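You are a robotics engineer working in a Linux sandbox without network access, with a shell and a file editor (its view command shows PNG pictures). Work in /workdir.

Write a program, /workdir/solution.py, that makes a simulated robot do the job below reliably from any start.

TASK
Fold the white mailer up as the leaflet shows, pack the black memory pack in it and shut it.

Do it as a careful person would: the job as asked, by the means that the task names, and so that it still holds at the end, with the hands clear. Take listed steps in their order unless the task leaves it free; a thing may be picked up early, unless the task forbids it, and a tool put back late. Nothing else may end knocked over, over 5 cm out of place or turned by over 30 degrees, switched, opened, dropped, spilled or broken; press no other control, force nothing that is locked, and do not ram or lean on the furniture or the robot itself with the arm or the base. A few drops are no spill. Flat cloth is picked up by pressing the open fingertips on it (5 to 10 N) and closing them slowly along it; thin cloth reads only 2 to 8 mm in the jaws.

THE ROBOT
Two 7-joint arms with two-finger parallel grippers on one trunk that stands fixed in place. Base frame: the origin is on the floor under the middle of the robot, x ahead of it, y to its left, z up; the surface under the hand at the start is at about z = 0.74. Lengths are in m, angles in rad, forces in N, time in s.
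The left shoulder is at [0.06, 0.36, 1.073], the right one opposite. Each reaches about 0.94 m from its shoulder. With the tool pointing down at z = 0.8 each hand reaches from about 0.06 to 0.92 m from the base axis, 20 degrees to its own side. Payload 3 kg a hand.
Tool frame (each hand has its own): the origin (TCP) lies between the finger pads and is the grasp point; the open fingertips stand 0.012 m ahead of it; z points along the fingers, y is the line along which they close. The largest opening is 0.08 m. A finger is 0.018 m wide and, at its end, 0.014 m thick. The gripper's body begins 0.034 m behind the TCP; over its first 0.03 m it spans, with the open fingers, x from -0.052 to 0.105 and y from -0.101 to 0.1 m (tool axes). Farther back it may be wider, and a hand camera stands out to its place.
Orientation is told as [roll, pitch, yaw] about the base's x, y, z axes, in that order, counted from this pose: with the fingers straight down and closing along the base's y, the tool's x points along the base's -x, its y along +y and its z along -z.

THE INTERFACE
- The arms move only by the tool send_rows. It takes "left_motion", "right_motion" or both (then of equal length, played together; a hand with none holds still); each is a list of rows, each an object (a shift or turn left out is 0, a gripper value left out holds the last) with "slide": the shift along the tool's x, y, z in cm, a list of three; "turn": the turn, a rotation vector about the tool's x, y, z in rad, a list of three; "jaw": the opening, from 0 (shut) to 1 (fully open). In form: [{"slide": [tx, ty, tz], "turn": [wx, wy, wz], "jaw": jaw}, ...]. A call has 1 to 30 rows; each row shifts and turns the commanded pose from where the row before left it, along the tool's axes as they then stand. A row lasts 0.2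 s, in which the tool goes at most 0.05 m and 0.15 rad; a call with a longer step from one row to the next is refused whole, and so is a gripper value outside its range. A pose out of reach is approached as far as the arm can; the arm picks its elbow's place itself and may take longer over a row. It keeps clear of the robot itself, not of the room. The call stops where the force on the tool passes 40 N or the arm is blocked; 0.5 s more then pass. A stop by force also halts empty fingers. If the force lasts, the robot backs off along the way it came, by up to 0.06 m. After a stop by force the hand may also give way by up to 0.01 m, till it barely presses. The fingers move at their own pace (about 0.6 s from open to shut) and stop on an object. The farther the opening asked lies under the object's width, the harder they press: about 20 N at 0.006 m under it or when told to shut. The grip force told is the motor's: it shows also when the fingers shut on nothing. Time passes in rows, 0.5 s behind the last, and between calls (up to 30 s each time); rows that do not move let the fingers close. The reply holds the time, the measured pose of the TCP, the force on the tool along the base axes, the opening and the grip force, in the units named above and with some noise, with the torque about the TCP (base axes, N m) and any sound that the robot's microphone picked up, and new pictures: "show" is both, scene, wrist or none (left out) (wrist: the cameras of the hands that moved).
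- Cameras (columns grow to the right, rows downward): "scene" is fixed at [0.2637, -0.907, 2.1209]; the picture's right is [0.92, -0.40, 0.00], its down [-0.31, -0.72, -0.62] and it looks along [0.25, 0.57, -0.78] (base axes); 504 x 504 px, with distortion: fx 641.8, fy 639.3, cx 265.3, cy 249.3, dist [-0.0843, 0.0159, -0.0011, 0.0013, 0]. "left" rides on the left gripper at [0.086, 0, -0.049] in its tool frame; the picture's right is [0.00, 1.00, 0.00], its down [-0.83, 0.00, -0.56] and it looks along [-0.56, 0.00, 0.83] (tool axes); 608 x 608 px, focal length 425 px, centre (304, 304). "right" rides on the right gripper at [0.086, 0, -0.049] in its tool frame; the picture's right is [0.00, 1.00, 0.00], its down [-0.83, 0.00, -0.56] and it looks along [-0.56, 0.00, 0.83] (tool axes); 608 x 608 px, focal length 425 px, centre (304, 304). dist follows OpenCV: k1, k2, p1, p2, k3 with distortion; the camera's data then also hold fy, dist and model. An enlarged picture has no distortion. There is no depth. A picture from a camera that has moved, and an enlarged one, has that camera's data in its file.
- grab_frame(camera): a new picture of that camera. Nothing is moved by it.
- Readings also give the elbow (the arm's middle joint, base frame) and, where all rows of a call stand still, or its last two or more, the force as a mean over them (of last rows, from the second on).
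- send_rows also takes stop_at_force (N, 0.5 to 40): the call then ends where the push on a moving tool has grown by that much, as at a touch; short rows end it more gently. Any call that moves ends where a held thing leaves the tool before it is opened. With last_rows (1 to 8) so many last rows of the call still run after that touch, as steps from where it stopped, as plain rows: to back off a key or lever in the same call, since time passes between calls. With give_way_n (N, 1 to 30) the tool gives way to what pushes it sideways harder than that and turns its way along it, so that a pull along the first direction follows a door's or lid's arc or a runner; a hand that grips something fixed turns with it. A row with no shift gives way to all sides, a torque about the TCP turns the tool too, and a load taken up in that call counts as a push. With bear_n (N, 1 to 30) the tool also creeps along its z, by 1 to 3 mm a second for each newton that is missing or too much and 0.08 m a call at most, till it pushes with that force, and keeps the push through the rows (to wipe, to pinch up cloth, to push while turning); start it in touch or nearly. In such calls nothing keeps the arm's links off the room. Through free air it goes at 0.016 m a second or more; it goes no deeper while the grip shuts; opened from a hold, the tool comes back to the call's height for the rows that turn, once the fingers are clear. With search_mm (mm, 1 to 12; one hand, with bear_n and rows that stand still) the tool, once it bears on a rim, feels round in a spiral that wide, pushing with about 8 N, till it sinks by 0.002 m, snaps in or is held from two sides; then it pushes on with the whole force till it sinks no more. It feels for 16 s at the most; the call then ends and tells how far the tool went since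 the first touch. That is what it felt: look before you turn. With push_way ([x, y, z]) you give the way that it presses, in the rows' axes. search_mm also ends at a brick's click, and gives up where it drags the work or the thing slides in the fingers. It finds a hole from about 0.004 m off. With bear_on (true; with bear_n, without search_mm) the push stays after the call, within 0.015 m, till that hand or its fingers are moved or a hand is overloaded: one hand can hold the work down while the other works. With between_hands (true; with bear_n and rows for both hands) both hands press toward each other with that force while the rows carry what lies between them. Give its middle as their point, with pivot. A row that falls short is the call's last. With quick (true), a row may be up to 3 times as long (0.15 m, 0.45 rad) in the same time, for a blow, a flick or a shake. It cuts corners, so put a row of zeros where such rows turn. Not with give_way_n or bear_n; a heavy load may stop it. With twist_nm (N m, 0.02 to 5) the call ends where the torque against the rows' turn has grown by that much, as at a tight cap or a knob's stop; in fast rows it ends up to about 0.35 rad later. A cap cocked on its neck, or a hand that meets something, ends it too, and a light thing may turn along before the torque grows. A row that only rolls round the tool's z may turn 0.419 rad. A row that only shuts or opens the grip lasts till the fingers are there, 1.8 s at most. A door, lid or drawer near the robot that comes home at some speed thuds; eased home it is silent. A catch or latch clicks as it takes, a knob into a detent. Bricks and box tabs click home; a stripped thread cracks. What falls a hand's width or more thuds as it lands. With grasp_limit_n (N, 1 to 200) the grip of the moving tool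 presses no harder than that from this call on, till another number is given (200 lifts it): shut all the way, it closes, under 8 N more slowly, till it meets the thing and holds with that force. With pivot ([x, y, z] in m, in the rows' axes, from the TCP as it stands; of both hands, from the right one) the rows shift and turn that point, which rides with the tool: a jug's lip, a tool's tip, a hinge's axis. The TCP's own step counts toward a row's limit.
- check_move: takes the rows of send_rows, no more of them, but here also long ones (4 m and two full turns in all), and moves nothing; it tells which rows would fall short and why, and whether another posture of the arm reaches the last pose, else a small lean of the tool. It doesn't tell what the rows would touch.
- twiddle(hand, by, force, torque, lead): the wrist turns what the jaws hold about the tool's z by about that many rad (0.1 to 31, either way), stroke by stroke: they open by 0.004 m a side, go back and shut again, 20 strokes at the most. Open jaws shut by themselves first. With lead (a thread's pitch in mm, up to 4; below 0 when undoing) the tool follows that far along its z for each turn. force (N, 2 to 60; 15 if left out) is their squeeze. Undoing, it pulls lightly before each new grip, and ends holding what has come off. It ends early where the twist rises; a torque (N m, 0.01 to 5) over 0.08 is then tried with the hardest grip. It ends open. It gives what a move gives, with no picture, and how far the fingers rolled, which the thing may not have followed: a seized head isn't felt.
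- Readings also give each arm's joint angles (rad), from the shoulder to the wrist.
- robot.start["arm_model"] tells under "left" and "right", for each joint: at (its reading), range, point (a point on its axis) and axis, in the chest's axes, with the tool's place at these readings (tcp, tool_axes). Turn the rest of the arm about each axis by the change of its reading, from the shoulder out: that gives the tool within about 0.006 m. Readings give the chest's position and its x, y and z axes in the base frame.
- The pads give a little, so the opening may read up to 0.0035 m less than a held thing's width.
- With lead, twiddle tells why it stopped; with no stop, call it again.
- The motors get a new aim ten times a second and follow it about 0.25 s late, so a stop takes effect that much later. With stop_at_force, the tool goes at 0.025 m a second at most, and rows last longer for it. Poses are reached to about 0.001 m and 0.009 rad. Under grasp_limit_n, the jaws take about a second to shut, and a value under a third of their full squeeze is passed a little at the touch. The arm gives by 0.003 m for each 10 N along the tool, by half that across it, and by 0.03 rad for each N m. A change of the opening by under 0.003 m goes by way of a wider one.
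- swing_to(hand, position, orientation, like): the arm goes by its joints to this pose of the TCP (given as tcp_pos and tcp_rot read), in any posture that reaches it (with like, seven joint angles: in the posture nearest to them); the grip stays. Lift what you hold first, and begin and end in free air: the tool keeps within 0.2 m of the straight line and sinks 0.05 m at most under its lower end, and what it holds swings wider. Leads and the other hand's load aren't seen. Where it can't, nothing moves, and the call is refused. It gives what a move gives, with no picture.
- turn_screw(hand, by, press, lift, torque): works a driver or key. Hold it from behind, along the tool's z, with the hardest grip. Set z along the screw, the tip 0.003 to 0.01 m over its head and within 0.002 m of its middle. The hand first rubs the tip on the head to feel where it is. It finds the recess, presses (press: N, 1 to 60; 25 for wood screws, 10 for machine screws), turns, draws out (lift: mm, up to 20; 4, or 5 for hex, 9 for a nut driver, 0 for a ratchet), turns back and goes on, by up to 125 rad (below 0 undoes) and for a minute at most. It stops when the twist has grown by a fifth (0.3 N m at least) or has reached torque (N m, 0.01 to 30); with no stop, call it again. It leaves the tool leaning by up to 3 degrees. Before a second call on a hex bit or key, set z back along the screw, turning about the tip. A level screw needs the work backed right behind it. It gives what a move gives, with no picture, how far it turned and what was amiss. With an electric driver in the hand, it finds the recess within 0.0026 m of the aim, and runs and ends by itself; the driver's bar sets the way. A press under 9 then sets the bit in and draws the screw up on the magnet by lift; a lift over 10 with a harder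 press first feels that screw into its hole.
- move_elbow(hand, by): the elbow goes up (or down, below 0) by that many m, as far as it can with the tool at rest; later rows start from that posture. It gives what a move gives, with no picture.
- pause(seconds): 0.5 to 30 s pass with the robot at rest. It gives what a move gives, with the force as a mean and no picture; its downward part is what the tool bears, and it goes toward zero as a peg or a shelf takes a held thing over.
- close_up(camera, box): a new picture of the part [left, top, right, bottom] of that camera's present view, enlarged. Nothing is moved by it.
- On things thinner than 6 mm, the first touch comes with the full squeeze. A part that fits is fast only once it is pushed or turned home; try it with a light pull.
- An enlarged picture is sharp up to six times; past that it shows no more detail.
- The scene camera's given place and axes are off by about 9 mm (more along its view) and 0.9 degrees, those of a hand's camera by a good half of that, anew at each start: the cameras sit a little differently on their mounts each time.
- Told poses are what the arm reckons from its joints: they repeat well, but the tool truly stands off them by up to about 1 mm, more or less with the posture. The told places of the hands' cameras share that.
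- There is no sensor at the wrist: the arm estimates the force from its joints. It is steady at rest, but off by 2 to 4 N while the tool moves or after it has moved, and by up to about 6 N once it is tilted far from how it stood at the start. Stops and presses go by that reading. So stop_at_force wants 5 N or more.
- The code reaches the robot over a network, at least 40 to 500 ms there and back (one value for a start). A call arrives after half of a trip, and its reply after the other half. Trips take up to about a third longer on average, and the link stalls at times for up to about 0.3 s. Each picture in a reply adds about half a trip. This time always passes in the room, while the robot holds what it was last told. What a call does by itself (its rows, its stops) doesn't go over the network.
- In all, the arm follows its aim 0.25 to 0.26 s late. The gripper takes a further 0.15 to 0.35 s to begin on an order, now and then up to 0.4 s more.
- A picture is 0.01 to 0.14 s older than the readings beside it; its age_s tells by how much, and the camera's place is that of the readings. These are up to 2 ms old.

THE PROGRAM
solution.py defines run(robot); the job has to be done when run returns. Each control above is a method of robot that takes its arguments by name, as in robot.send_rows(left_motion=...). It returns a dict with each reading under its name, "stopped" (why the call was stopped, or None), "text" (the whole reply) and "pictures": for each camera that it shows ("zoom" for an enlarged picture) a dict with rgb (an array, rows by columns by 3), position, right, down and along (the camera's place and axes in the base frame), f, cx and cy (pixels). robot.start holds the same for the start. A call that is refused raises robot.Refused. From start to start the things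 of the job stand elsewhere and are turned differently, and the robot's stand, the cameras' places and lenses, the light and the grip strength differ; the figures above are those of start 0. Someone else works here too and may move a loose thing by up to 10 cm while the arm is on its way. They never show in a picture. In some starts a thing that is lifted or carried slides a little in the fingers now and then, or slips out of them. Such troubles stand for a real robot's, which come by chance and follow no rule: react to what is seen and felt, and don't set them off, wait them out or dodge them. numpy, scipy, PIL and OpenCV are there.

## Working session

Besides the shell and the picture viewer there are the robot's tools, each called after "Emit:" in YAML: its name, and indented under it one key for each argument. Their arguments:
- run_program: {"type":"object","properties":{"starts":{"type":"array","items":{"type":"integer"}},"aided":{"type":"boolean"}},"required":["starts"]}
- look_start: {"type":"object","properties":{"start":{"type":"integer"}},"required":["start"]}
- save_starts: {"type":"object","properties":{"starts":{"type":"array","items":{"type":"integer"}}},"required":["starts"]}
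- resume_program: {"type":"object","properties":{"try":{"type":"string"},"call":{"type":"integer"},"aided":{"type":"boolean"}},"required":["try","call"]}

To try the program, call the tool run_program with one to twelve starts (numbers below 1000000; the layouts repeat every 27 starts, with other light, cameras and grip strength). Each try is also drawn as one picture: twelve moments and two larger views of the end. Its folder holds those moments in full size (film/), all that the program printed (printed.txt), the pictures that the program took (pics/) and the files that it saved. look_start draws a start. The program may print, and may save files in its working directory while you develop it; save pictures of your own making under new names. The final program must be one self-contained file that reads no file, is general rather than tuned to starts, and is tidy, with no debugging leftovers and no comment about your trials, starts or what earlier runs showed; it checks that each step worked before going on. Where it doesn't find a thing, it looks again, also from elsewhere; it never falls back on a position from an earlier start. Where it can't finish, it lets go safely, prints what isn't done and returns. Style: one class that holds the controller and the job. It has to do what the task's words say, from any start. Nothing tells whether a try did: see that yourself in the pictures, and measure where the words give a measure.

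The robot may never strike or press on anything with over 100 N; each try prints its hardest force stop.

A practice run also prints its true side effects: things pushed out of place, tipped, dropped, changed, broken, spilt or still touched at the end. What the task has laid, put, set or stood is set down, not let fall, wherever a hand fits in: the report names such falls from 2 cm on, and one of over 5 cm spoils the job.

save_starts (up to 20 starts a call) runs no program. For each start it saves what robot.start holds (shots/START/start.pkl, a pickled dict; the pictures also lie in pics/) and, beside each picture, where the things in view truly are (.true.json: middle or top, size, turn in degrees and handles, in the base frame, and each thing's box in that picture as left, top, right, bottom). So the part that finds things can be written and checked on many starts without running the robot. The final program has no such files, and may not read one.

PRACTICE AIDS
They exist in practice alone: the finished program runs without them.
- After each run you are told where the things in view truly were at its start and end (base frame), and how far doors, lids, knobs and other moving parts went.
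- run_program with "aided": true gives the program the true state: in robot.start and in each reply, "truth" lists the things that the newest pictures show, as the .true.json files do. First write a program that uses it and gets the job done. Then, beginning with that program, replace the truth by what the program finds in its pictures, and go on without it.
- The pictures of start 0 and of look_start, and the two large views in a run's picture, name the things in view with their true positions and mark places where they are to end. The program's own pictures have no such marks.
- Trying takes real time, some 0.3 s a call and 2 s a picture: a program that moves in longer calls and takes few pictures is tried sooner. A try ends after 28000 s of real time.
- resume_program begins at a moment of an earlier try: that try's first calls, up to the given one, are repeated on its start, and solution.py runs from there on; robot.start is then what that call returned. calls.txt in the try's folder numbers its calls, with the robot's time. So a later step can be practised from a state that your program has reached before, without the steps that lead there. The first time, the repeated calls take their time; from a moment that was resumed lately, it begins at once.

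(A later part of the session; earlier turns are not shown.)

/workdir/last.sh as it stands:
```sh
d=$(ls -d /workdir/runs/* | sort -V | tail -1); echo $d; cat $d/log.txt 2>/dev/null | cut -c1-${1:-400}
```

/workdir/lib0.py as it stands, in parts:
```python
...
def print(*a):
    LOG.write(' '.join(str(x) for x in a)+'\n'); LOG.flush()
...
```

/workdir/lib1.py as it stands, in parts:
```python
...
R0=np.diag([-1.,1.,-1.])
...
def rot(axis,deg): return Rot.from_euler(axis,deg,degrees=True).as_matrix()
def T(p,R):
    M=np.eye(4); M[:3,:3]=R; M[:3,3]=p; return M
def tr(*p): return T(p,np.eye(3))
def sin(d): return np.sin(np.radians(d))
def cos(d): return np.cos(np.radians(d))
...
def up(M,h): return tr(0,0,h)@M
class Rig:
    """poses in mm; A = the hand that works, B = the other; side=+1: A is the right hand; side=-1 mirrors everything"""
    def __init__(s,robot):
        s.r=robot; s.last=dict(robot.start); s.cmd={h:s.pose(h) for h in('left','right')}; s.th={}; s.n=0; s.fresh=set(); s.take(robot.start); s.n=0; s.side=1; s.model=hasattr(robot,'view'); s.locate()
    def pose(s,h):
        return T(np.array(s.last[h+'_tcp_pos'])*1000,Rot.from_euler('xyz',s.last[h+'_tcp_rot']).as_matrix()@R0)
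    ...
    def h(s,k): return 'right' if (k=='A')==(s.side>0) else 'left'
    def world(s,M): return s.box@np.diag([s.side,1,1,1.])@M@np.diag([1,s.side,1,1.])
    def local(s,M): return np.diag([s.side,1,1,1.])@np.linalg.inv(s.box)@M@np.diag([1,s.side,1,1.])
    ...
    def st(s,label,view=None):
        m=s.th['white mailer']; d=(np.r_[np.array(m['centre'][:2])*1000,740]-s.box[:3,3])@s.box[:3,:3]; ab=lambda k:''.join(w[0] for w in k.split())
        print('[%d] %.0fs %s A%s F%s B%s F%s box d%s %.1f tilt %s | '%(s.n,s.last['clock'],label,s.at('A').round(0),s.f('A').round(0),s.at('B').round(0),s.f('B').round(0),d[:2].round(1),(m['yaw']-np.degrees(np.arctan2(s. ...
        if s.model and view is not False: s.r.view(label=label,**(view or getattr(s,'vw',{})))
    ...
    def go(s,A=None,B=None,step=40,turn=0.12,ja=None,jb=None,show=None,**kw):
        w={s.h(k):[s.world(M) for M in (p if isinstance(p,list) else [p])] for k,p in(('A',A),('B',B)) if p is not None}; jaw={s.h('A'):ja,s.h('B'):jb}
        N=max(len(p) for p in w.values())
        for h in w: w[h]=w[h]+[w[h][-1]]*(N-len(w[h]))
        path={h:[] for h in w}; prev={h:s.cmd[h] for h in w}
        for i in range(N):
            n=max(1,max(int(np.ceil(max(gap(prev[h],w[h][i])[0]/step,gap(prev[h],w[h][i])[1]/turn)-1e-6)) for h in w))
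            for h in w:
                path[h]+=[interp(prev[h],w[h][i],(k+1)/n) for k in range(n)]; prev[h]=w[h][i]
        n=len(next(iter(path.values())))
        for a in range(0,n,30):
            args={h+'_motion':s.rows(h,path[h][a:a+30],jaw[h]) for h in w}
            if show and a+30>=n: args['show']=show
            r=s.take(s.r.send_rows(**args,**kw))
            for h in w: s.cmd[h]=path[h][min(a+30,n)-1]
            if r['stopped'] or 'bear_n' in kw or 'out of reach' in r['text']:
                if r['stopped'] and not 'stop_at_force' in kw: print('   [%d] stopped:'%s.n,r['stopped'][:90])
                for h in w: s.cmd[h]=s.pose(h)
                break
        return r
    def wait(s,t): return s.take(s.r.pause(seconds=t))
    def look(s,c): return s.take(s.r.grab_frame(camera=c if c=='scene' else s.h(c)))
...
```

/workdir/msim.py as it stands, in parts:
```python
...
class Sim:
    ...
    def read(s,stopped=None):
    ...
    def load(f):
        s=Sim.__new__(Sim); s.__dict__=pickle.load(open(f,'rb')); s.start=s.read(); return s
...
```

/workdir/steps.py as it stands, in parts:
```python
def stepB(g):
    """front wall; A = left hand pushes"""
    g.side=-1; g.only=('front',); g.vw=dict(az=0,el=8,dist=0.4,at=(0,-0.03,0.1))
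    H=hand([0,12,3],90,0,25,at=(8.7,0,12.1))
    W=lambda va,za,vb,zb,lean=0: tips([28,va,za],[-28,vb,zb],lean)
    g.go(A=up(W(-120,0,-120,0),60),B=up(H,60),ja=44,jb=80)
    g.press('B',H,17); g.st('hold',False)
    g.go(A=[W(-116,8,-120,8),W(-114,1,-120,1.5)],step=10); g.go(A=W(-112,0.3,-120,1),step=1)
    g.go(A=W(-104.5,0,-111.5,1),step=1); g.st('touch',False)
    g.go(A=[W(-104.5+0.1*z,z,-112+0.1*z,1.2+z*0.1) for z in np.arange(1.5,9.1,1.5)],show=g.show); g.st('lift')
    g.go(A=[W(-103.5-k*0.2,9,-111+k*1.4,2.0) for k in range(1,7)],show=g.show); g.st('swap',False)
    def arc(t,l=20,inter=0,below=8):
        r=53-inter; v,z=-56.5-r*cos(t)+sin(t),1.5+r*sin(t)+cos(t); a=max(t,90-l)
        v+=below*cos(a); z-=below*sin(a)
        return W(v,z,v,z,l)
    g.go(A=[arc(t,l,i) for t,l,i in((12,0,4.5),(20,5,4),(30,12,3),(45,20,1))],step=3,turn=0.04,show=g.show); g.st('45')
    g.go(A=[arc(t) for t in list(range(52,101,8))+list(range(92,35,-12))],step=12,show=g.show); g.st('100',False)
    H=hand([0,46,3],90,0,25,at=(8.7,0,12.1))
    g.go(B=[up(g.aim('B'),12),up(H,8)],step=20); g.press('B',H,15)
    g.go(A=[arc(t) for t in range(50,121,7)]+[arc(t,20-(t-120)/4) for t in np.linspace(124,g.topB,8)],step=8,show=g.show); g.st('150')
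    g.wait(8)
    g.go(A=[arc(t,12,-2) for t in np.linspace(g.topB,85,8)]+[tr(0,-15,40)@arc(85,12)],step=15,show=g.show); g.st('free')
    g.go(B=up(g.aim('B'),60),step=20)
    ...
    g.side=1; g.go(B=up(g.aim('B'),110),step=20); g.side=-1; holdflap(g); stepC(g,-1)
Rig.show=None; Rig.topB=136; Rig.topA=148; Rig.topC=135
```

View /workdir/v/a.png

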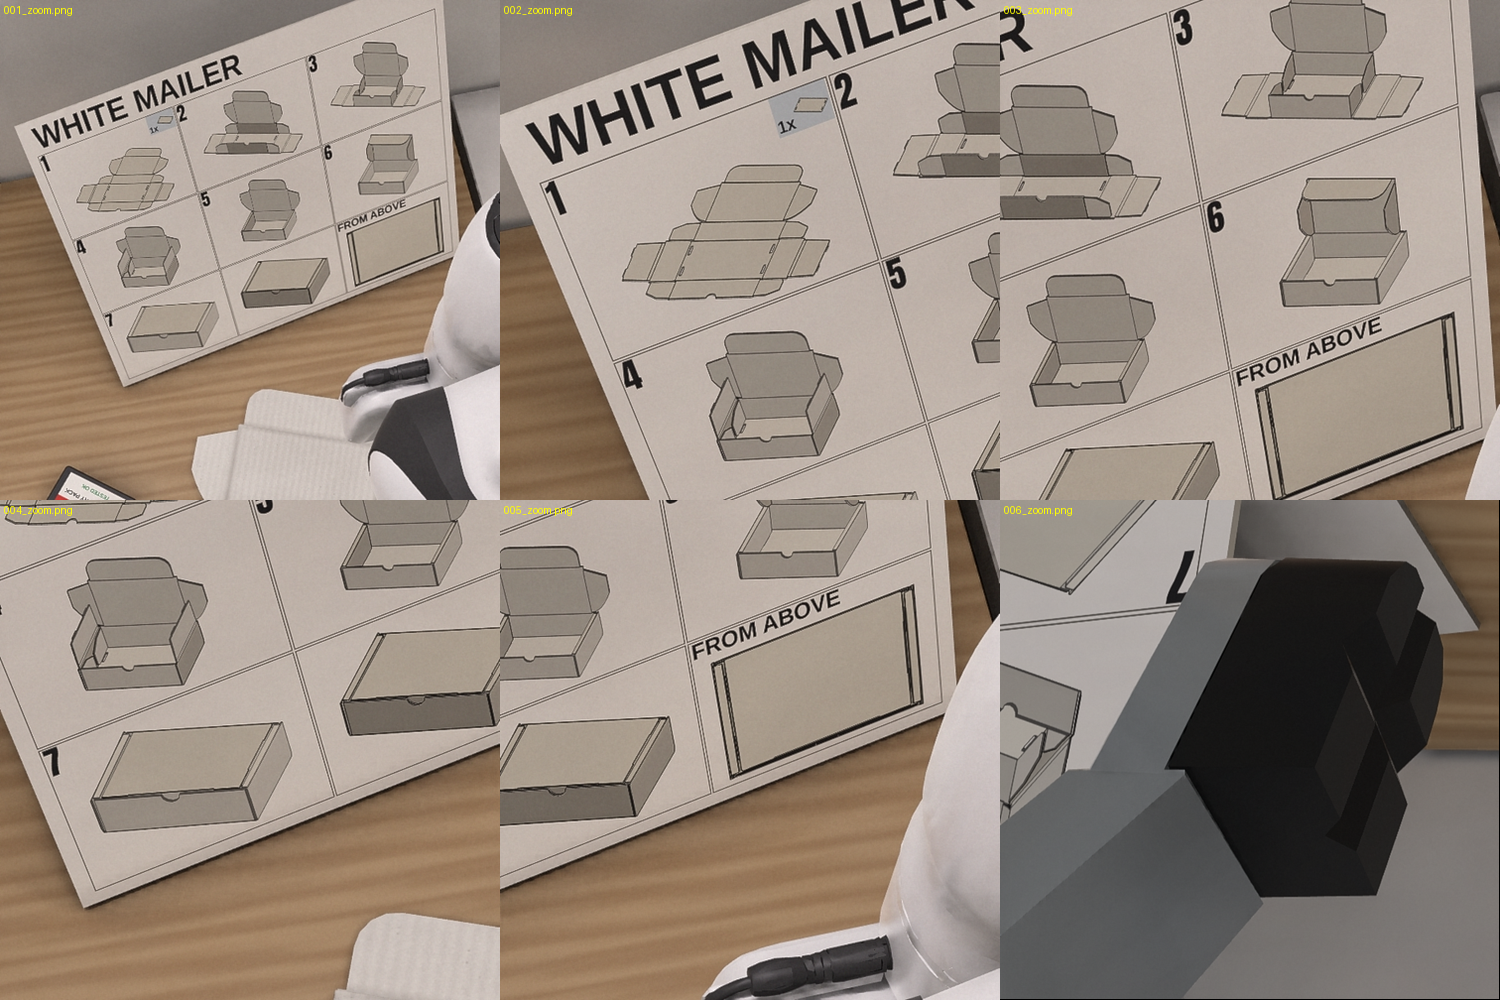

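```bash
cd /workdir && cat > lay.py <<'E'
import json,glob,numpy as np
for n in range(27):
    th={}
    oth=[]
    for f in glob.glob(f'shots/{n}/pics/*.true.json'):
        for t in json.load(open(f))['things']:
            th[t['name']]=t
            if 'mailer' not in t['name'] and 'pack' not in t['name'] and 'centre' in t: oth.append((t['name'],t['centre']))
    m=th.get('white mailer'); p=th.get('black memory pack'); s=th.get('steel stick')
    a=np.radians(m['yaw']); v=np.array([-np.sin(a),np.cos(a)]); c=np.array(m['centre'][:2]); b=c+v*0.078
    o=min(oth,key=lambda o:o[1][1]) if oth else None
    e=s['centre'][0]-0.238 if s else np.nan
    print(n,'c',c.round(3),'yaw %4.0f'%m['yaw'],'bbox',b.round(3),'edge %.3f'%e,'b-edge %.3f'%(b[0]-e),'stick y %.3f'%(s['centre'][1] if s else np.nan),'pack',p and (p['centre'][:2],p['yaw']),o and (o[0][:8],o[1][:2]))
E
python3 lay.py; cat topv.py; python3 topv.py 0 4 26 18 9 13
```

```text
0 c [0.645 0.003] yaw   93 bbox [ 0.567 -0.001] edge 0.475 b-edge 0.092 stick y 0.436 pack ([0.607, 0.264], 13.0) ('white du', [0.713, 0.362])
1 c [ 0.515 -0.163] yaw -112 bbox [ 0.587 -0.192] edge nan b-edge nan stick y nan pack ([0.671, 0.127], -149.0) ('yellow p', [0.641, -0.546])
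2 c [ 0.535 -0.092] yaw  -70 bbox [ 0.608 -0.065] edge 0.375 b-edge 0.233 stick y 0.436 pack ([0.568, 0.196], 103.0) ('white du', [0.613, 0.362])
3 c [ 0.609 -0.179] yaw  151 bbox [ 0.571 -0.247] edge 0.375 b-edge 0.196 stick y 0.286 pack ([0.567, 0.094], 168.0) ('white du', [0.613, 0.212])
4 c [ 0.509 -0.034] yaw  -86 bbox [ 0.587 -0.029] edge 0.325 b-edge 0.262 stick y 0.436 pack ([0.559, 0.238], 174.0) ('white du', [0.563, 0.362])
5 c [ 0.472 -0.108] yaw -170 bbox [ 0.486 -0.185] edge 0.325 b-edge 0.161 stick y 0.286 pack ([0.465, 0.084], -112.0) ('white du', [0.563, 0.212])
6 c [ 0.616 -0.159] yaw -119 bbox [ 0.684 -0.197] edge nan b-edge nan stick y nan pack ([0.519, 0.146], 119.0) ('white du', [0.663, 0.362])
7 c [ 0.499 -0.076] yaw -103 bbox [ 0.575 -0.094] edge 0.325 b-edge 0.250 stick y 0.436 pack ([0.61, 0.164], 77.0) ('white du', [0.563, 0.362])
8 c [ 0.532 -0.033] yaw -176 bbox [ 0.537 -0.111] edge 0.325 b-edge 0.212 stick y 0.486 pack ([0.534, 0.125], -132.0) ('white du', [0.563, 0.412])
9 c [ 0.583 -0.166] yaw  -47 bbox [ 0.64  -0.113] edge nan b-edge nan stick y nan pack ([0.581, 0.131], -34.0) ('yellow p', [0.692, -0.496])
10 c [0.576 0.022] yaw  162 bbox [ 0.552 -0.052] edge 0.325 b-edge 0.227 stick y 0.486 pack ([0.431, 0.258], 32.0) ('white du', [0.563, 0.412])
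11 c [ 0.524 -0.167] yaw  160 bbox [ 0.497 -0.24 ] edge 0.375 b-edge 0.122 stick y 0.286 pack ([0.647, 0.034], -32.0) ('white du', [0.613, 0.212])
12 c [ 0.472 -0.123] yaw -100 bbox [ 0.549 -0.137] edge 0.325 b-edge 0.224 stick y 0.436 pack ([0.448, 0.191], -105.0) ('white du', [0.563, 0.362])
13 c [ 0.637 -0.237] yaw -163 bbox [ 0.66  -0.312] edge nan b-edge nan stick y nan pack ([0.579, 0.109], -19.0) ('grey clo', [0.54, -0.642])
14 c [ 0.628 -0.258] yaw   46 bbox [ 0.572 -0.204] edge nan b-edge nan stick y nan pack ([0.788, 0.005], 179.0) ('microswi', [0.595, 0.228])
15 c [ 0.614 -0.21 ] yaw -123 bbox [ 0.679 -0.252] edge 0.475 b-edge 0.204 stick y 0.286 pack ([0.605, 0.102], -60.0) ('white du', [0.713, 0.212])
16 c [ 0.535 -0.226] yaw  -69 bbox [ 0.608 -0.198] edge 0.375 b-edge 0.233 stick y 0.336 pack ([0.569, 0.096], 52.0) ('white du', [0.613, 0.262])
17 c [ 0.591 -0.177] yaw  175 bbox [ 0.584 -0.255] edge 0.375 b-edge 0.209 stick y 0.336 pack ([0.53, 0.088], -44.0) ('white du', [0.613, 0.262])
18 c [ 0.57  -0.038] yaw -143 bbox [ 0.617 -0.1  ] edge nan b-edge nan stick y nan pack ([0.637, 0.205], 93.0) ('microswi', [0.495, 0.377])
19 c [ 0.523 -0.202] yaw  162 bbox [ 0.499 -0.276] edge 0.375 b-edge 0.124 stick y 0.286 pack ([0.618, 0.053], -127.0) ('white du', [0.613, 0.212])
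20 c [ 0.588 -0.134] yaw  -28 bbox [ 0.625 -0.065] edge 0.325 b-edge 0.300 stick y 0.336 pack ([0.444, 0.168], -55.0) ('white du', [0.563, 0.262])
21 c [ 0.507 -0.101] yaw  -91 bbox [ 0.585 -0.102] edge nan b-edge nan stick y nan pack ([0.454, 0.156], 110.0) None
22 c [ 0.597 -0.253] yaw -150 bbox [ 0.636 -0.321] edge nan b-edge nan stick y nan pack ([0.535, 0.048], -29.0) ('grey clo', [0.44, -0.592])
23 c [ 0.487 -0.066] yaw -118 bbox [ 0.556 -0.103] edge 0.325 b-edge 0.231 stick y 0.436 pack ([0.462, 0.175], 152.0) ('white du', [0.563, 0.362])
24 c [ 0.499 -0.156] yaw -122 bbox [ 0.565 -0.197] edge nan b-edge nan stick y nan pack ([0.703, 0.018], 76.0) ('white du', [0.613, 0.212])
25 c [ 0.5  -0.09] yaw -111 bbox [ 0.573 -0.118] edge 0.375 b-edge 0.198 stick y 0.336 pack ([0.673, 0.083], 50.0) ('white du', [0.613, 0.262])
26 c [ 0.594 -0.12 ] yaw -178 bbox [ 0.597 -0.198] edge 0.425 b-edge 0.172 stick y 0.286 pack ([0.563, 0.139], 50.0) ('white du', [0.663, 0.212])
import numpy as np, cv2, json, sys
def cam(f):
    d=json.load(open(f.replace('.png','.json'))); return d
def proj(d,P):
    Q=(P-np.array(d['position']))@np.array([d['right'],d['down'],d['along']]).T
    x,y=Q[...,0]/Q[...,2],Q[...,1]/Q[...,2]
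    k=d.get('dist') or [0]*5
    r2=x*x+y*y; s=1+k[0]*r2+k[1]*r2*r2+k[4]*r2**3
    xd=x*s+2*k[2]*x*y+k[3]*(r2+2*x*x); yd=y*s+k[2]*(r2+2*y*y)+2*k[3]*x*y
    bad=(Q[...,2]<0.01)|(r2>1.5)
    return np.where(bad,-1,d['f']*xd+d['cx']).astype('f4'),np.where(bad,-1,d.get('fy',d['f'])*yd+d['cy']).astype('f4')
def top(f,res=0.003):
    X,Y=np.meshgrid(np.arange(1.15,0.2,-res),np.arange(0.55,-0.65,-res),indexing='ij')
    u,v=proj(cam(f),np.dstack([X,Y,X*0+0.74]))
    im=cv2.remap(cv2.imread(f),u,v,cv2.INTER_LINEAR)
    for x in np.arange(0.3,1.11,0.1): cv2.line(im,(0,int((1.15-x)/res)),(8,int((1.15-x)/res)),(0,255,255)); cv2.putText(im,'%.1f'%x,(10,int((1.15-x)/res)+4),0,0.35,(0,255,255))
    for y in np.arange(-0.6,0.51,0.2): cv2.putText(im,'%.1f'%y,(int((0.55-y)/res)-10,im.shape[0]-3),0,0.35,(0,255,255))
    return im
if __name__=='__main__':
    ims=[]
    for s in map(int,sys.argv[1:]):
        im=top(f'shots/{s}/pics/000_scene.png'); cv2.putText(im,str(s),(180,20),0,0.7,(0,0,255),2); ims.append(im)
    while len(ims)%4: ims.append(ims[0]*0)
    cv2.imwrite('v/a.png',np.vstack([np.hstack(ims[i:i+4]) for i in range(0,len(ims),4)]))
```

View /workdir/v/a.png

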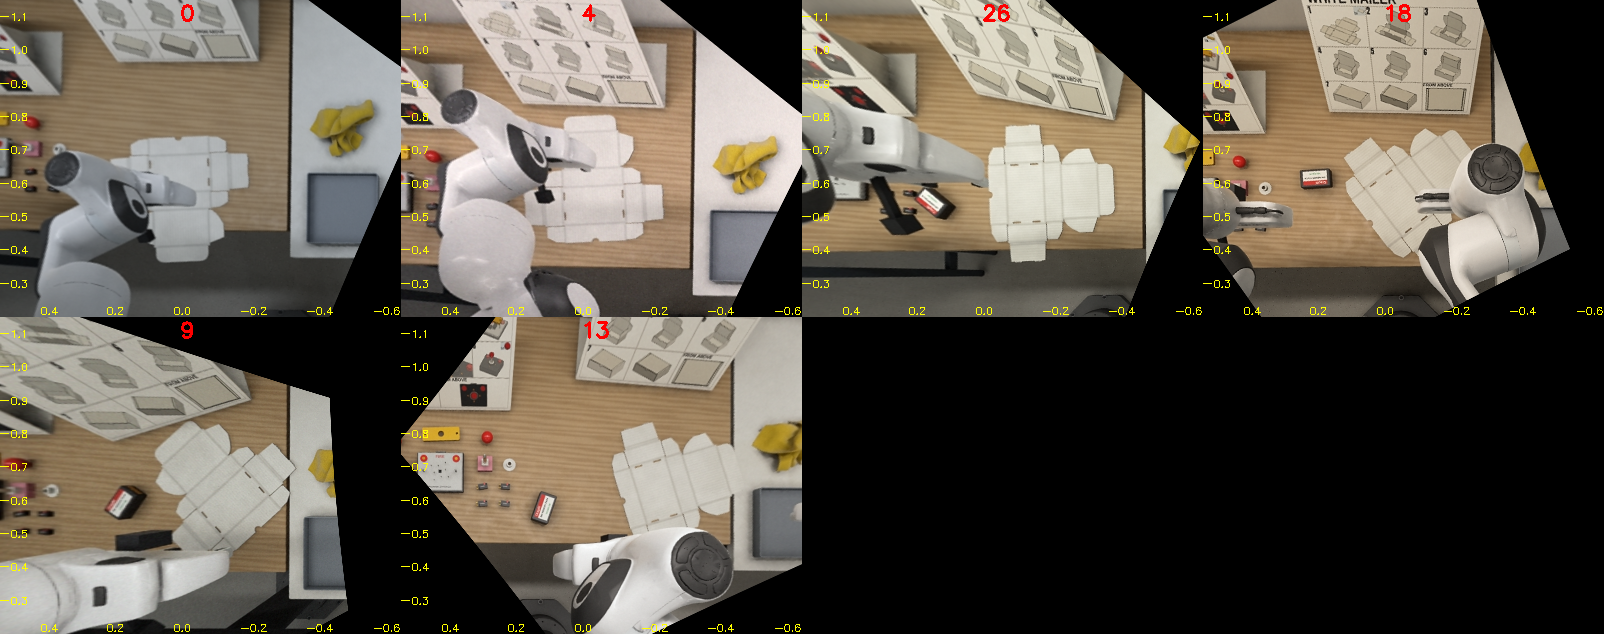

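```bash
cd /workdir && cat > mk.sh <<'E'
#!/bin/bash
# mk.sh 'python statements run with g=Rig(robot)'
cd /workdir
{ cat lib1.py steps.py; cat <<P
LOG=open('log.txt','w')
def print(*a):
    LOG.write(' '.join(str(x) for x in a)+'\n'); LOG.flush()
def run(robot):
    g=Rig(robot); Rig.show='wrist'
    try:
$(echo "$1" | sed 's/^/        /')
    except Exception as e:
        import traceback; print(traceback.format_exc()[-700:])
P
} > solution.py
python3 -c "import ast;ast.parse(open('/workdir/solution.py').read())"
E
chmod +x mk.sh
python3 - <<'E'
import re
s=open('/workdir/steps.py').read()
s=s.replace("Rig.show=None; Rig.topB=136; Rig.topA=148; Rig.topC=135","Rig.show=None; Rig.topB=148; Rig.topA=150; Rig.topC=135")
open('/workdir/steps.py','w').write(s)
E
python3 - <<'E'
import pickle
d=pickle.load(open('/workdir/shots/4/start.pkl','rb'))
print(d.keys()); print(d['arm_model']); print(d['text'][:1500])
E
./mk.sh "Rig.show=None
stepB(g); g.look('scene'); g.st('end')"
```

```text
dict_keys(['stopped', 'text', 'clock', 'left_tcp_pos', 'left_tcp_rot', 'left_force', 'left_moment', 'left_opening', 'left_finger_force', 'left_joint angles', 'left_elbow', 'right_tcp_pos', 'right_tcp_rot', 'right_force', 'right_moment', 'right_opening', 'right_finger_force', 'right_joint angles', 'right_elbow', 'chest position', 'chest axes', 'pictures', 'arm_model'])
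{'left': {'at': [0.06964, 0.04136, -0.02286, 2.2061, 0.00087, 0.89396, 0.04608], 'range': [[-2.86234, 2.86234], [-1.72788, 1.72788], [-2.86234, 2.86234], [0.10472, 3.03687], [-2.86234, 2.86234], [-0.57596, 3.12414], [-3.64774, 2.07694]], 'point': [[0.06, 0.36, 0.0], [0.06, 0.36, 0.0], [0.073, 0.3591, 0.3157], [0.1554, 0.3552, 0.3123], [0.506, 0.339, 0.1362], [0.506, 0.339, 0.1362], [0.594, 0.3349, 0.0292]], 'axis': [[0.0, 0.0, -1.0], [0.0696, 0.9976, 0.0], [-0.0412, 0.0029, -0.9991], [0.0468, 0.9989, 0.0009], [-0.7788, 0.0359, 0.6262], [0.0462, 0.9989, 0.0002], [-0.0002, -0.0002, 1.0]], 'slides': [False, False, False, False, False, False, False], 'tcp': [0.594, 0.335, -0.0708], 'tool_axes': [[-1.0, 0.0001, -0.0002], [0.0001, 1.0, 0.0002], [0.0002, 0.0002, -1.0]]}, 'right': {'at': [0.38118, -0.03316, 0.08029, 2.26003, 0.00332, 0.9149, 0.45867], 'range': [[-2.86234, 2.86234], [-1.72788, 1.72788], [-2.86234, 2.86234], [0.10472, 3.03687], [-2.86234, 2.86234], [-0.57596, 3.12414], [-3.64774, 2.07694]], 'point': [[0.06, -0.36, 0.0], [0.06, -0.36, 0.0], [0.0503, -0.3639, 0.3158], [0.1241, -0.3272, 0.3185], [0.4418, -0.1697, 0.1496], [0.4418, -0.1697, 0.1496], [0.5207, -0.1307, 0.0426]], 'axis': [[0.0, 0.0, 1.0], [-0.372, 0.9282, 0.0], [-0.0307, -0.0123, 0.9995], [-0.4453, 0.8954, -0.0027], [0.7102, 0.3513, -0.6101], [-0.4434, 0.8963, 0.0], [-0.0003, -0.0001, -1.0]], 'slides': [False, False, False, False, False, False, False], 'tcp': [0.5206, -0.1307, -0.0574], 'tool_axes': [[-1.0, -0.0007, 0.0003], [-0.0007, 1.0, -0.0001], [-0.0003, -0.0001, -1.0]]}}
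clock: 0.0
left_tcp_pos: [0.5938, 0.3353, 1.0021]
left_tcp_rot: [0.0, 0.0, 0.0]
left_force: [0.0, 0.0, 0.0]
left_moment: [0.0, 0.0, 0.0]
left_opening: 0.08
left_finger_force: 0.0
left_joint angles: [0.07, 0.042, -0.023, 2.206, 0.002, 0.894, 0.045]
left_elbow: [0.1551, 0.3549, 1.3848]
right_tcp_pos: [0.5207, -0.1303, 1.0155]
right_tcp_rot: [0.0, 0.0, 0.002]
right_force: [0.0, 0.0, 0.0]
right_moment: [0.0, 0.0, 0.0]
right_opening: 0.08
right_finger_force: 0.1
right_joint angles: [0.38, -0.033, 0.08, 2.26, 0.003, 0.915, 0.459]
right_elbow: [0.124, -0.3269, 1.392]
chest position: [-0.0, 0.0001, 1.0731]
chest axes: [[1.0, 0.0004, 0.0], [-0.0004, 1.0, 0.0], [0.0, 0.0, 1.0]]
```

Emit:
run_program:
  starts: [4]
  aided: true

```text
start 4: the program ran to its end; ended at 83 s after 19 calls; force stops 0; side effects: none; picture: runs/021_start4/film.png
truly, at the start (base frame, m): white mailer middle [0.509, -0.034, 0.741], turned -86.0 degrees; black memory pack middle [0.559, 0.238, 0.753], turned 174.0 degrees; white mailer inside top [0.513, -0.034, 0.743], turned -86.0 degrees; steel stick middle [0.563, 0.436, 0.784], turned -90.0 degrees; white dust washer middle [0.563, 0.362, 0.746], turned 90.0 degrees; red ball knob middle [0.639, 0.43, 0.758], turned 90.0 degrees; white mailer right outer wall middle [0.516, -0.154, 0.741], turned to -0.0 degrees (shut 90.0, open 0.0); pink stick holder middle [0.563, 0.436, 0.747], turned -90.0 degrees; microswitch middle [0.496, 0.378, 0.745], turned -93.0 degrees; white mailer right wall top middle [0.518, -0.184, 0.741], turned to 0.0 degrees (shut 90.0, open 0.0); white mailer right back ear middle [0.598, -0.143, 0.741], turned to 0.0 degrees (shut 90.0, open 0.0); white mailer right inner wall middle [0.52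, -0.213, 0.741], turned to 0.0 degrees (shut 90.0, open 0.0); white mailer right front ear middle [0.435, -0.154, 0.741], turned to -0.0 degrees (shut 90.0, open 0.0); microswitch middle [0.496, 0.446, 0.745], turned -81.0 degrees; white mailer back wall middle [0.592, -0.029, 0.741], turned to -0.0 degrees (shut 90.0, open 0.0); white mailer front wall middle [0.426, -0.039, 0.741], turned to 0.0 degrees (shut 90.0, open 0.0)
truly, at the end (base frame, m): white mailer middle [0.509, -0.034, 0.741], turned -86.0 degrees; black memory pack middle [0.559, 0.238, 0.753], turned 174.0 degrees; white mailer inside top [0.513, -0.034, 0.743], turned -86.0 degrees; white mailer left wall top middle [0.499, 0.115, 0.741], turned to 0.0 degrees (shut 90.0, open 0.0); white mailer left inner wall middle [0.497, 0.145, 0.741], turned to 0.0 degrees (shut 90.0, open 0.0); white mailer left outer wall middle [0.501, 0.086, 0.741], turned to -0.0 degrees (shut 90.0, open 0.0); white mailer left front ear middle [0.42, 0.075, 0.741], turned to -0.0 degrees (shut 90.0, open 0.0); white mailer right outer wall middle [0.516, -0.154, 0.741], turned to -0.0 degrees (shut 90.0, open 0.0); white mailer back wall middle [0.592, -0.029, 0.741], turned to -0.0 degrees (shut 90.0, open 0.0); white mailer front wall middle [0.426, -0.039, 0.741], turned to 0.0 degrees (shut 90.0, open 0.0); white mailer right back ear middle [0.598, -0.143, 0.741], turned to 0.0 degrees (shut 90.0, open 0.0); white mailer right wall top middle [0.518, -0.184, 0.741], turned to 0.0 degrees (shut 90.0, open 0.0); white mailer right front ear middle [0.435, -0.154, 0.741], turned to -0.0 degrees (shut 90.0, open 0.0); white mailer right inner wall middle [0.52, -0.213, 0.741], turned to 0.0 degrees (shut 90.0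, open 0.0); white mailer lid middle [0.673, -0.024, 0.741], turned to -0.0 degrees (shut 90.0, open 0.0); white mailer right lid wing middle [0.681, -0.125, 0.741], turned to 0.0 degrees (shut 90.0, open 0.0)
truly, parts that move: white mailer right outer wall turns from 90 (shut) to 0 (open) degrees: -0 at the start, -0 to -0 on the way, -0 at the end; white mailer right wall top turns from 90 (shut) to 0 (open) degrees: 0 at the start, 0 to 0 on the way, 0 at the end; white mailer right back ear turns from 90 (shut) to 0 (open) degrees: 0 at the start, 0 to 0 on the way, 0 at the end; white mailer right inner wall turns from 90 (shut) to 0 (open) degrees: 0 at the start, 0 to 0 on the way, 0 at the end; white mailer right front ear turns from 90 (shut) to 0 (open) degrees: -0 at the start, -0 to -0 on the way, -0 at the end; white mailer back wall turns from 90 (shut) to 0 (open) degrees: -0 at the start, -0 to -0 on the way, -0 at the end; white mailer front wall turns from 90 (shut) to 0 (open) degrees: 0 at the start, 0 to 0 on the way, 0 at the end; white mailer left wall top turns from 90 (shut) to 0 (open) degrees: 0 at the start, 0 to 0 on the way, 0 at the end
```

```bash
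cd /workdir && ./last.sh
```

```text
/workdir/runs/021_start4
   [1] left hand out of reach, approached as far as the arm can: row 15 (row 15: the arm would meet the other arm; short by 0.005 m and 0.0 rad)
   [2] right hand out of reach, approached as far as the arm can: row 1 (row 1: the arm would meet the other arm; short by 0.013 m and 0.122 rad)
[7] 25s hold A[157. -25. 142.] F[ 1. -1.  0.] B[-44.   4. 150.] F[-3.  1. -1.] box d[0. 0.] 0.0 tilt 0 | 
   [8] left hand out of reach, approached as far as the arm can: row 1 (row 1: the arm would meet the other arm; short by 0.01 m and 0.0 rad)
[17] 80s touch A[157. -17. 143.] F[-1. -1.  0.] B[-44.   4. 150.] F[-4.  4. -1.] box d[0. 0.] 0.0 tilt 0 | 
[18] 82s lift A[157. -17. 143.] F[ 1. -2. -1.] B[-44.   4. 150.] F[-3.  3. -2.] box d[0. 0.] 0.0 tilt 0 | 

  File "solution.py", line 101, in stepB
    g.go(A=[W(-104.5+0.1*z,z,-112+0.1*z,1.2+z*0.1) for z in np.arange(1.5,9.1,1.5)],show=g.show); g.st('lift')
                                                                                                  ~~~~^^^^^^^^
  File "solution.py", line 55, in st
    if s.model and view is not False: s.r.view(label=label,**(view or getattr(s,'vw',{})))
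                                      ~~~~~~~~^^^^^^^^^^^^^^^^^^^^^^^^^^^^^^^^^^^^^^^^^^^^
           ~~~~~~~~~~~~^^
Refused: no such method
```

```bash
cd /workdir && sed -i "s/s.model=hasattr(robot,'view')/s.model=type(robot).__name__=='Sim'/" lib1.py && ls runs/021_start4/film && head -c 1500 runs/021_start4/calls.txt
```

```text
00_0s.png
01_11s.png
02_18s.png
03_24s.png
04_33s.png
05_39s.png
06_53s.png
07_60s.png
08_66s.png
09_73s.png
10_78s.png
11_83s.png
1 3.7 s send_rows
2 4.6 s send_rows
3 11.3 s send_rows
4 18.0 s send_rows
5 22.3 s send_rows
6 23.8 s send_rows
7 25.2 s send_rows
8 26.1 s send_rows
9 32.8 s send_rows
10 39.5 s send_rows
11 46.2 s send_rows
12 52.9 s send_rows
13 59.5 s send_rows
14 66.2 s send_rows
15 72.9 s send_rows
16 78.2 s send_rows
17 80.5 s send_rows
18 82.4 s send_rows
```

View /workdir/runs/021_start4/film.png

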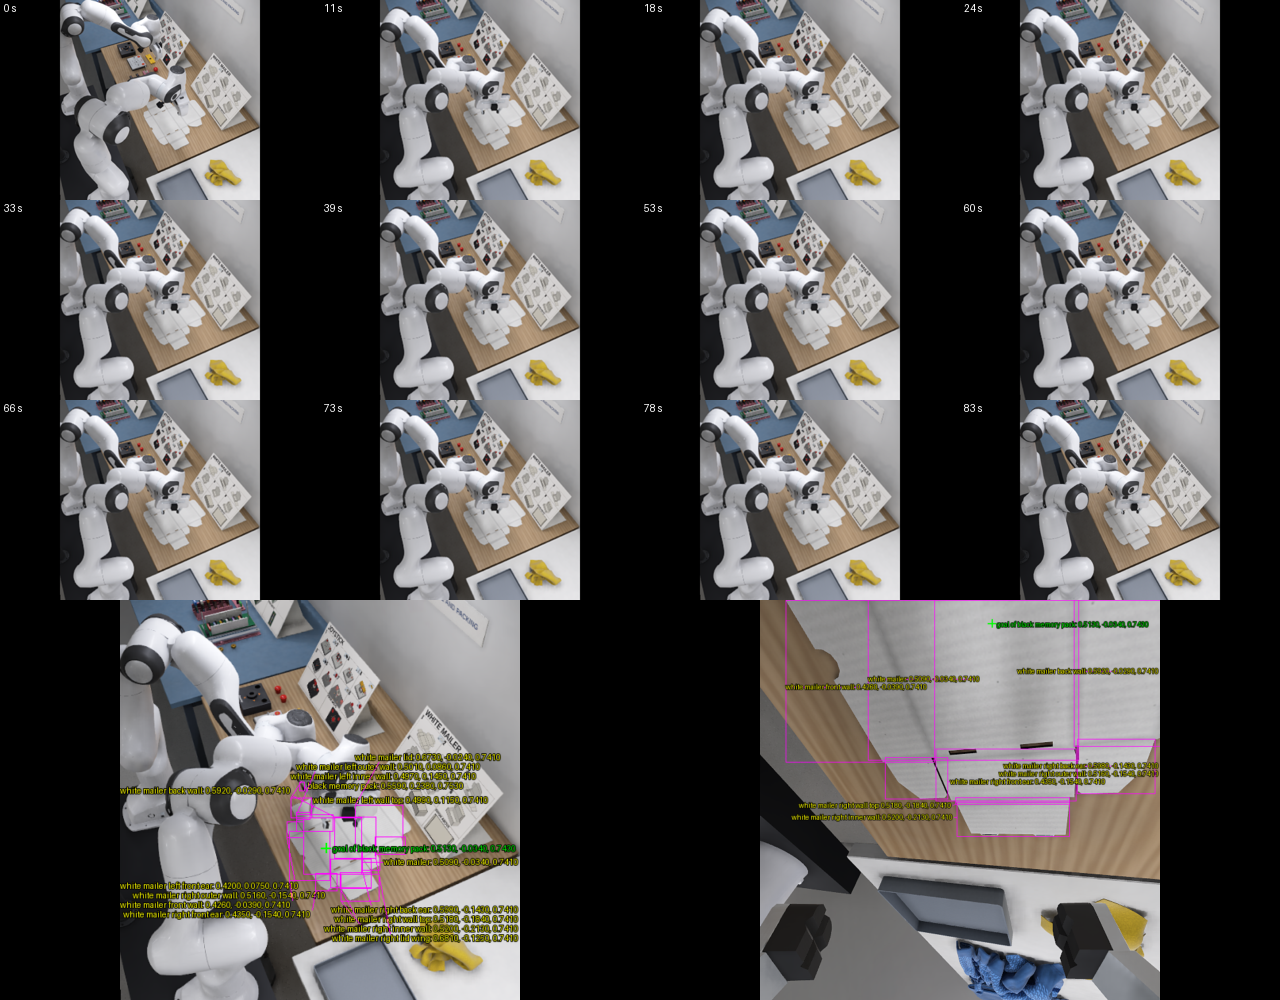

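```bash
cd /workdir && python3 - <<'E'
s=open('lib1.py').read()
s=s.replace("    def wait(s,t):",'''    def split(s,h,M):
        """lean (rotation vector) and the roll, counted through the wrist's free side"""
        z=-M[:3,2]; a=np.cross([0,0,1],z); w=a/max(np.linalg.norm(a),1e-9)*np.arccos(np.clip(z[2],-1,1))
        x=Rot.from_rotvec(-w).apply(M[:3,0].copy()); m=1 if h=='right' else -1
        az=np.degrees(np.arctan2(m*M[1,3]+360,M[0,3]-60)); c=m*np.degrees(np.arctan2(x[1],x[0]))
        return np.r_[M[:3,3],np.degrees(w),m*((c-az-45)%360+az+45)]
    def travel(s,A=None,B=None,**kw):
        W={}
        P={k:[s.split(s.h(k),s.cmd[s.h(k)])]+[s.split(s.h(k),s.world(M)) for M in (p if isinstance(p,list) else [p])] for k,p in(('A',A),('B',B)) if p is not None}
        N=max(len(p) for p in P.values()); P={k:p+[p[-1]]*(N-len(p)) for k,p in P.items()}
        for i in range(N-1):
            n=int(max(1,*[np.ceil(max(np.linalg.norm((p[i+1]-p[i])[:3])/45,np.linalg.norm((p[i+1]-p[i])[3:])/7.5)) for p in P.values()]))
            for k,p in P.items():
                for q in np.linspace(p[i],p[i+1],n+1)[1:]: W.setdefault(k,[]).append(s.local(T(q[:3],Rot.from_rotvec(np.radians(q[3:6])).as_matrix()@rot('z',q[6]-180)@R0)))
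        return s.go(**W,step=48,turn=0.148,**kw)
    def wait(s,t):''')
s=s.replace("""                for h in w: s.cmd[h]=s.pose(h)
                break
""","""                for h in w: s.cmd[h]=s.pose(h)
                if 'out of reach' in r['text'] or (r['stopped'] and 'stop_at_force' not in kw): s.st('FAIL'); raise RuntimeError('fell short')
                break
""")
open('lib1.py','w').write(s)
s=open('steps.py').read()
s=s.replace("    g.go(A=up(W(-120,0,-120,0),60),B=up(H,60),ja=44,jb=80)\n","    g.travel(B=[tr(0,40,130)@H,up(H,40)],jb=80); g.travel(A=[tr(0,-30,130)@W(-120,0,-120,0),up(W(-120,0,-120,0),40)],ja=44)\n")
open('steps.py','w').write(s)
E
./mk.sh "Rig.show=None
stepB(g); g.look('scene'); g.st('end')"
```

```text
(no output)
```

Emit:
run_program:
  starts: [4]
  aided: true

```text
start 4: the program ran to its end; ended at 8 s after 2 calls; force stops 0; side effects: none; picture: runs/022_start4/film.png
truly, at the start (base frame, m): white mailer middle [0.509, -0.034, 0.741], turned -86.0 degrees; black memory pack middle [0.559, 0.238, 0.753], turned 174.0 degrees; white mailer inside top [0.513, -0.034, 0.743], turned -86.0 degrees; steel stick middle [0.563, 0.436, 0.784], turned -90.0 degrees; white dust washer middle [0.563, 0.362, 0.746], turned 90.0 degrees; red ball knob middle [0.639, 0.43, 0.758], turned 90.0 degrees; white mailer right outer wall middle [0.516, -0.154, 0.741], turned to -0.0 degrees (shut 90.0, open 0.0); pink stick holder middle [0.563, 0.436, 0.747], turned -90.0 degrees; microswitch middle [0.496, 0.378, 0.745], turned -93.0 degrees; white mailer right wall top middle [0.518, -0.184, 0.741], turned to 0.0 degrees (shut 90.0, open 0.0); white mailer right back ear middle [0.598, -0.143, 0.741], turned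 to 0.0 degrees (shut 90.0, open 0.0); white mailer right inner wall middle [0.52, -0.213, 0.741], turned to 0.0 degrees (shut 90.0, open 0.0); white mailer right front ear middle [0.435, -0.154, 0.741], turned to -0.0 degrees (shut 90.0, open 0.0); microswitch middle [0.496, 0.446, 0.745], turned -81.0 degrees; white mailer back wall middle [0.592, -0.029, 0.741], turned to -0.0 degrees (shut 90.0, open 0.0); white mailer front wall middle [0.426, -0.039, 0.741], turned to 0.0 degrees (shut 90.0, open 0.0)
truly, at the end (base frame, m): white mailer middle [0.509, -0.034, 0.741], turned -86.0 degrees; black memory pack middle [0.559, 0.238, 0.753], turned 174.0 degrees; white mailer inside top [0.513, -0.034, 0.743], turned -86.0 degrees; white mailer back wall middle [0.592, -0.029, 0.741], turned to -0.0 degrees (shut 90.0, open 0.0); white mailer front wall middle [0.426, -0.039, 0.741], turned to 0.0 degrees (shut 90.0, open 0.0); white mailer right outer wall middle [0.516, -0.154, 0.741], turned to -0.0 degrees (shut 90.0, open 0.0); white mailer left outer wall middle [0.501, 0.086, 0.741], turned to -0.0 degrees (shut 90.0, open 0.0); white mailer right back ear middle [0.598, -0.143, 0.741], turned to 0.0 degrees (shut 90.0, open 0.0); white mailer right front ear middle [0.435, -0.154, 0.741], turned to -0.0 degrees (shut 90.0, open 0.0); white mailer left front ear middle [0.42, 0.075, 0.741], turned to -0.0 degrees (shut 90.0, open 0.0); white mailer right wall top middle [0.518, -0.184, 0.741], turned to 0.0 degrees (shut 90.0, open 0.0); white mailer lid middle [0.673, -0.024, 0.741], turned to -0.0 degrees (shut 90.0, open 0.0); white mailer right inner wall middle [0.52, -0.213, 0.741], turned to 0.0 degrees (shut 90.0, open 0.0); white mailer left inner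 wall middle [0.497, 0.145, 0.741], turned to 0.0 degrees (shut 90.0, open 0.0); white mailer right lid wing middle [0.681, -0.125, 0.741], turned to 0.0 degrees (shut 90.0, open 0.0); white mailer left lid wing middle [0.668, 0.077, 0.741], turned to 0.0 degrees (shut 90.0, open 0.0)
truly, parts that move: white mailer right outer wall turns from 90 (shut) to 0 (open) degrees: -0 at the start, -0 to -0 on the way, -0 at the end; white mailer right wall top turns from 90 (shut) to 0 (open) degrees: 0 at the start, 0 to 0 on the way, 0 at the end; white mailer right back ear turns from 90 (shut) to 0 (open) degrees: 0 at the start, 0 to 0 on the way, 0 at the end; white mailer right inner wall turns from 90 (shut) to 0 (open) degrees: 0 at the start, 0 to 0 on the way, 0 at the end; white mailer right front ear turns from 90 (shut) to 0 (open) degrees: -0 at the start, -0 to -0 on the way, -0 at the end; white mailer back wall turns from 90 (shut) to 0 (open) degrees: -0 at the start, -0 to -0 on the way, -0 at the end; white mailer front wall turns from 90 (shut) to 0 (open) degrees: 0 at the start, 0 to 0 on the way, 0 at the end; white mailer left outer wall turns from 90 (shut) to 0 (open) degrees: -0 at the start, -0 to -0 on the way, -0 at the end
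```

```bash
cd /workdir && ./last.sh
```

```text
/workdir/runs/022_start4
   [2] left hand out of reach, approached as far as the arm can: row 6 (row 6: the arm would meet the other arm; short by 0.02 m and 0.0 rad)
[2] 8s FAIL A[180. -25. 189.] F[ 0. -1. -0.] B[-0.  4. 47.] F[-4.  0. -1.] box d[0. 0.] 0.0 tilt 0 | 
 g.travel(B=[tr(0,40,130)@H,up(H,40)],jb=80); g.travel(A=[tr(0,-30,130)@W(-120,0,-120,0),up(W(-120,0,-120,0),40)],ja=44)
                                                 ~~~~~~~~^^^^^^^^^^^^^^^^^^^^^^^^^^^^^^^^^^^^^^^^^^^^^^^^^^^^^^^^^^^^^^^^^^
  File "solution.py", line 99, in travel
    return s.go(**W,step=48,turn=0.148,**kw)
           ~~~~^^^^^^^^^^^^^^^^^^^^^^^^^^^^^
  File "solution.py", line 82, in go
    if 'out of reach' in r['text'] or (r['stopped'] and 'stop_at_force' not in kw): s.st('FAIL'); raise RuntimeError('fell short')
                                                                                                  ^^^^^^^^^^^^^^^^^^^^^^^^^^^^^^^^
RuntimeError: fell short
```

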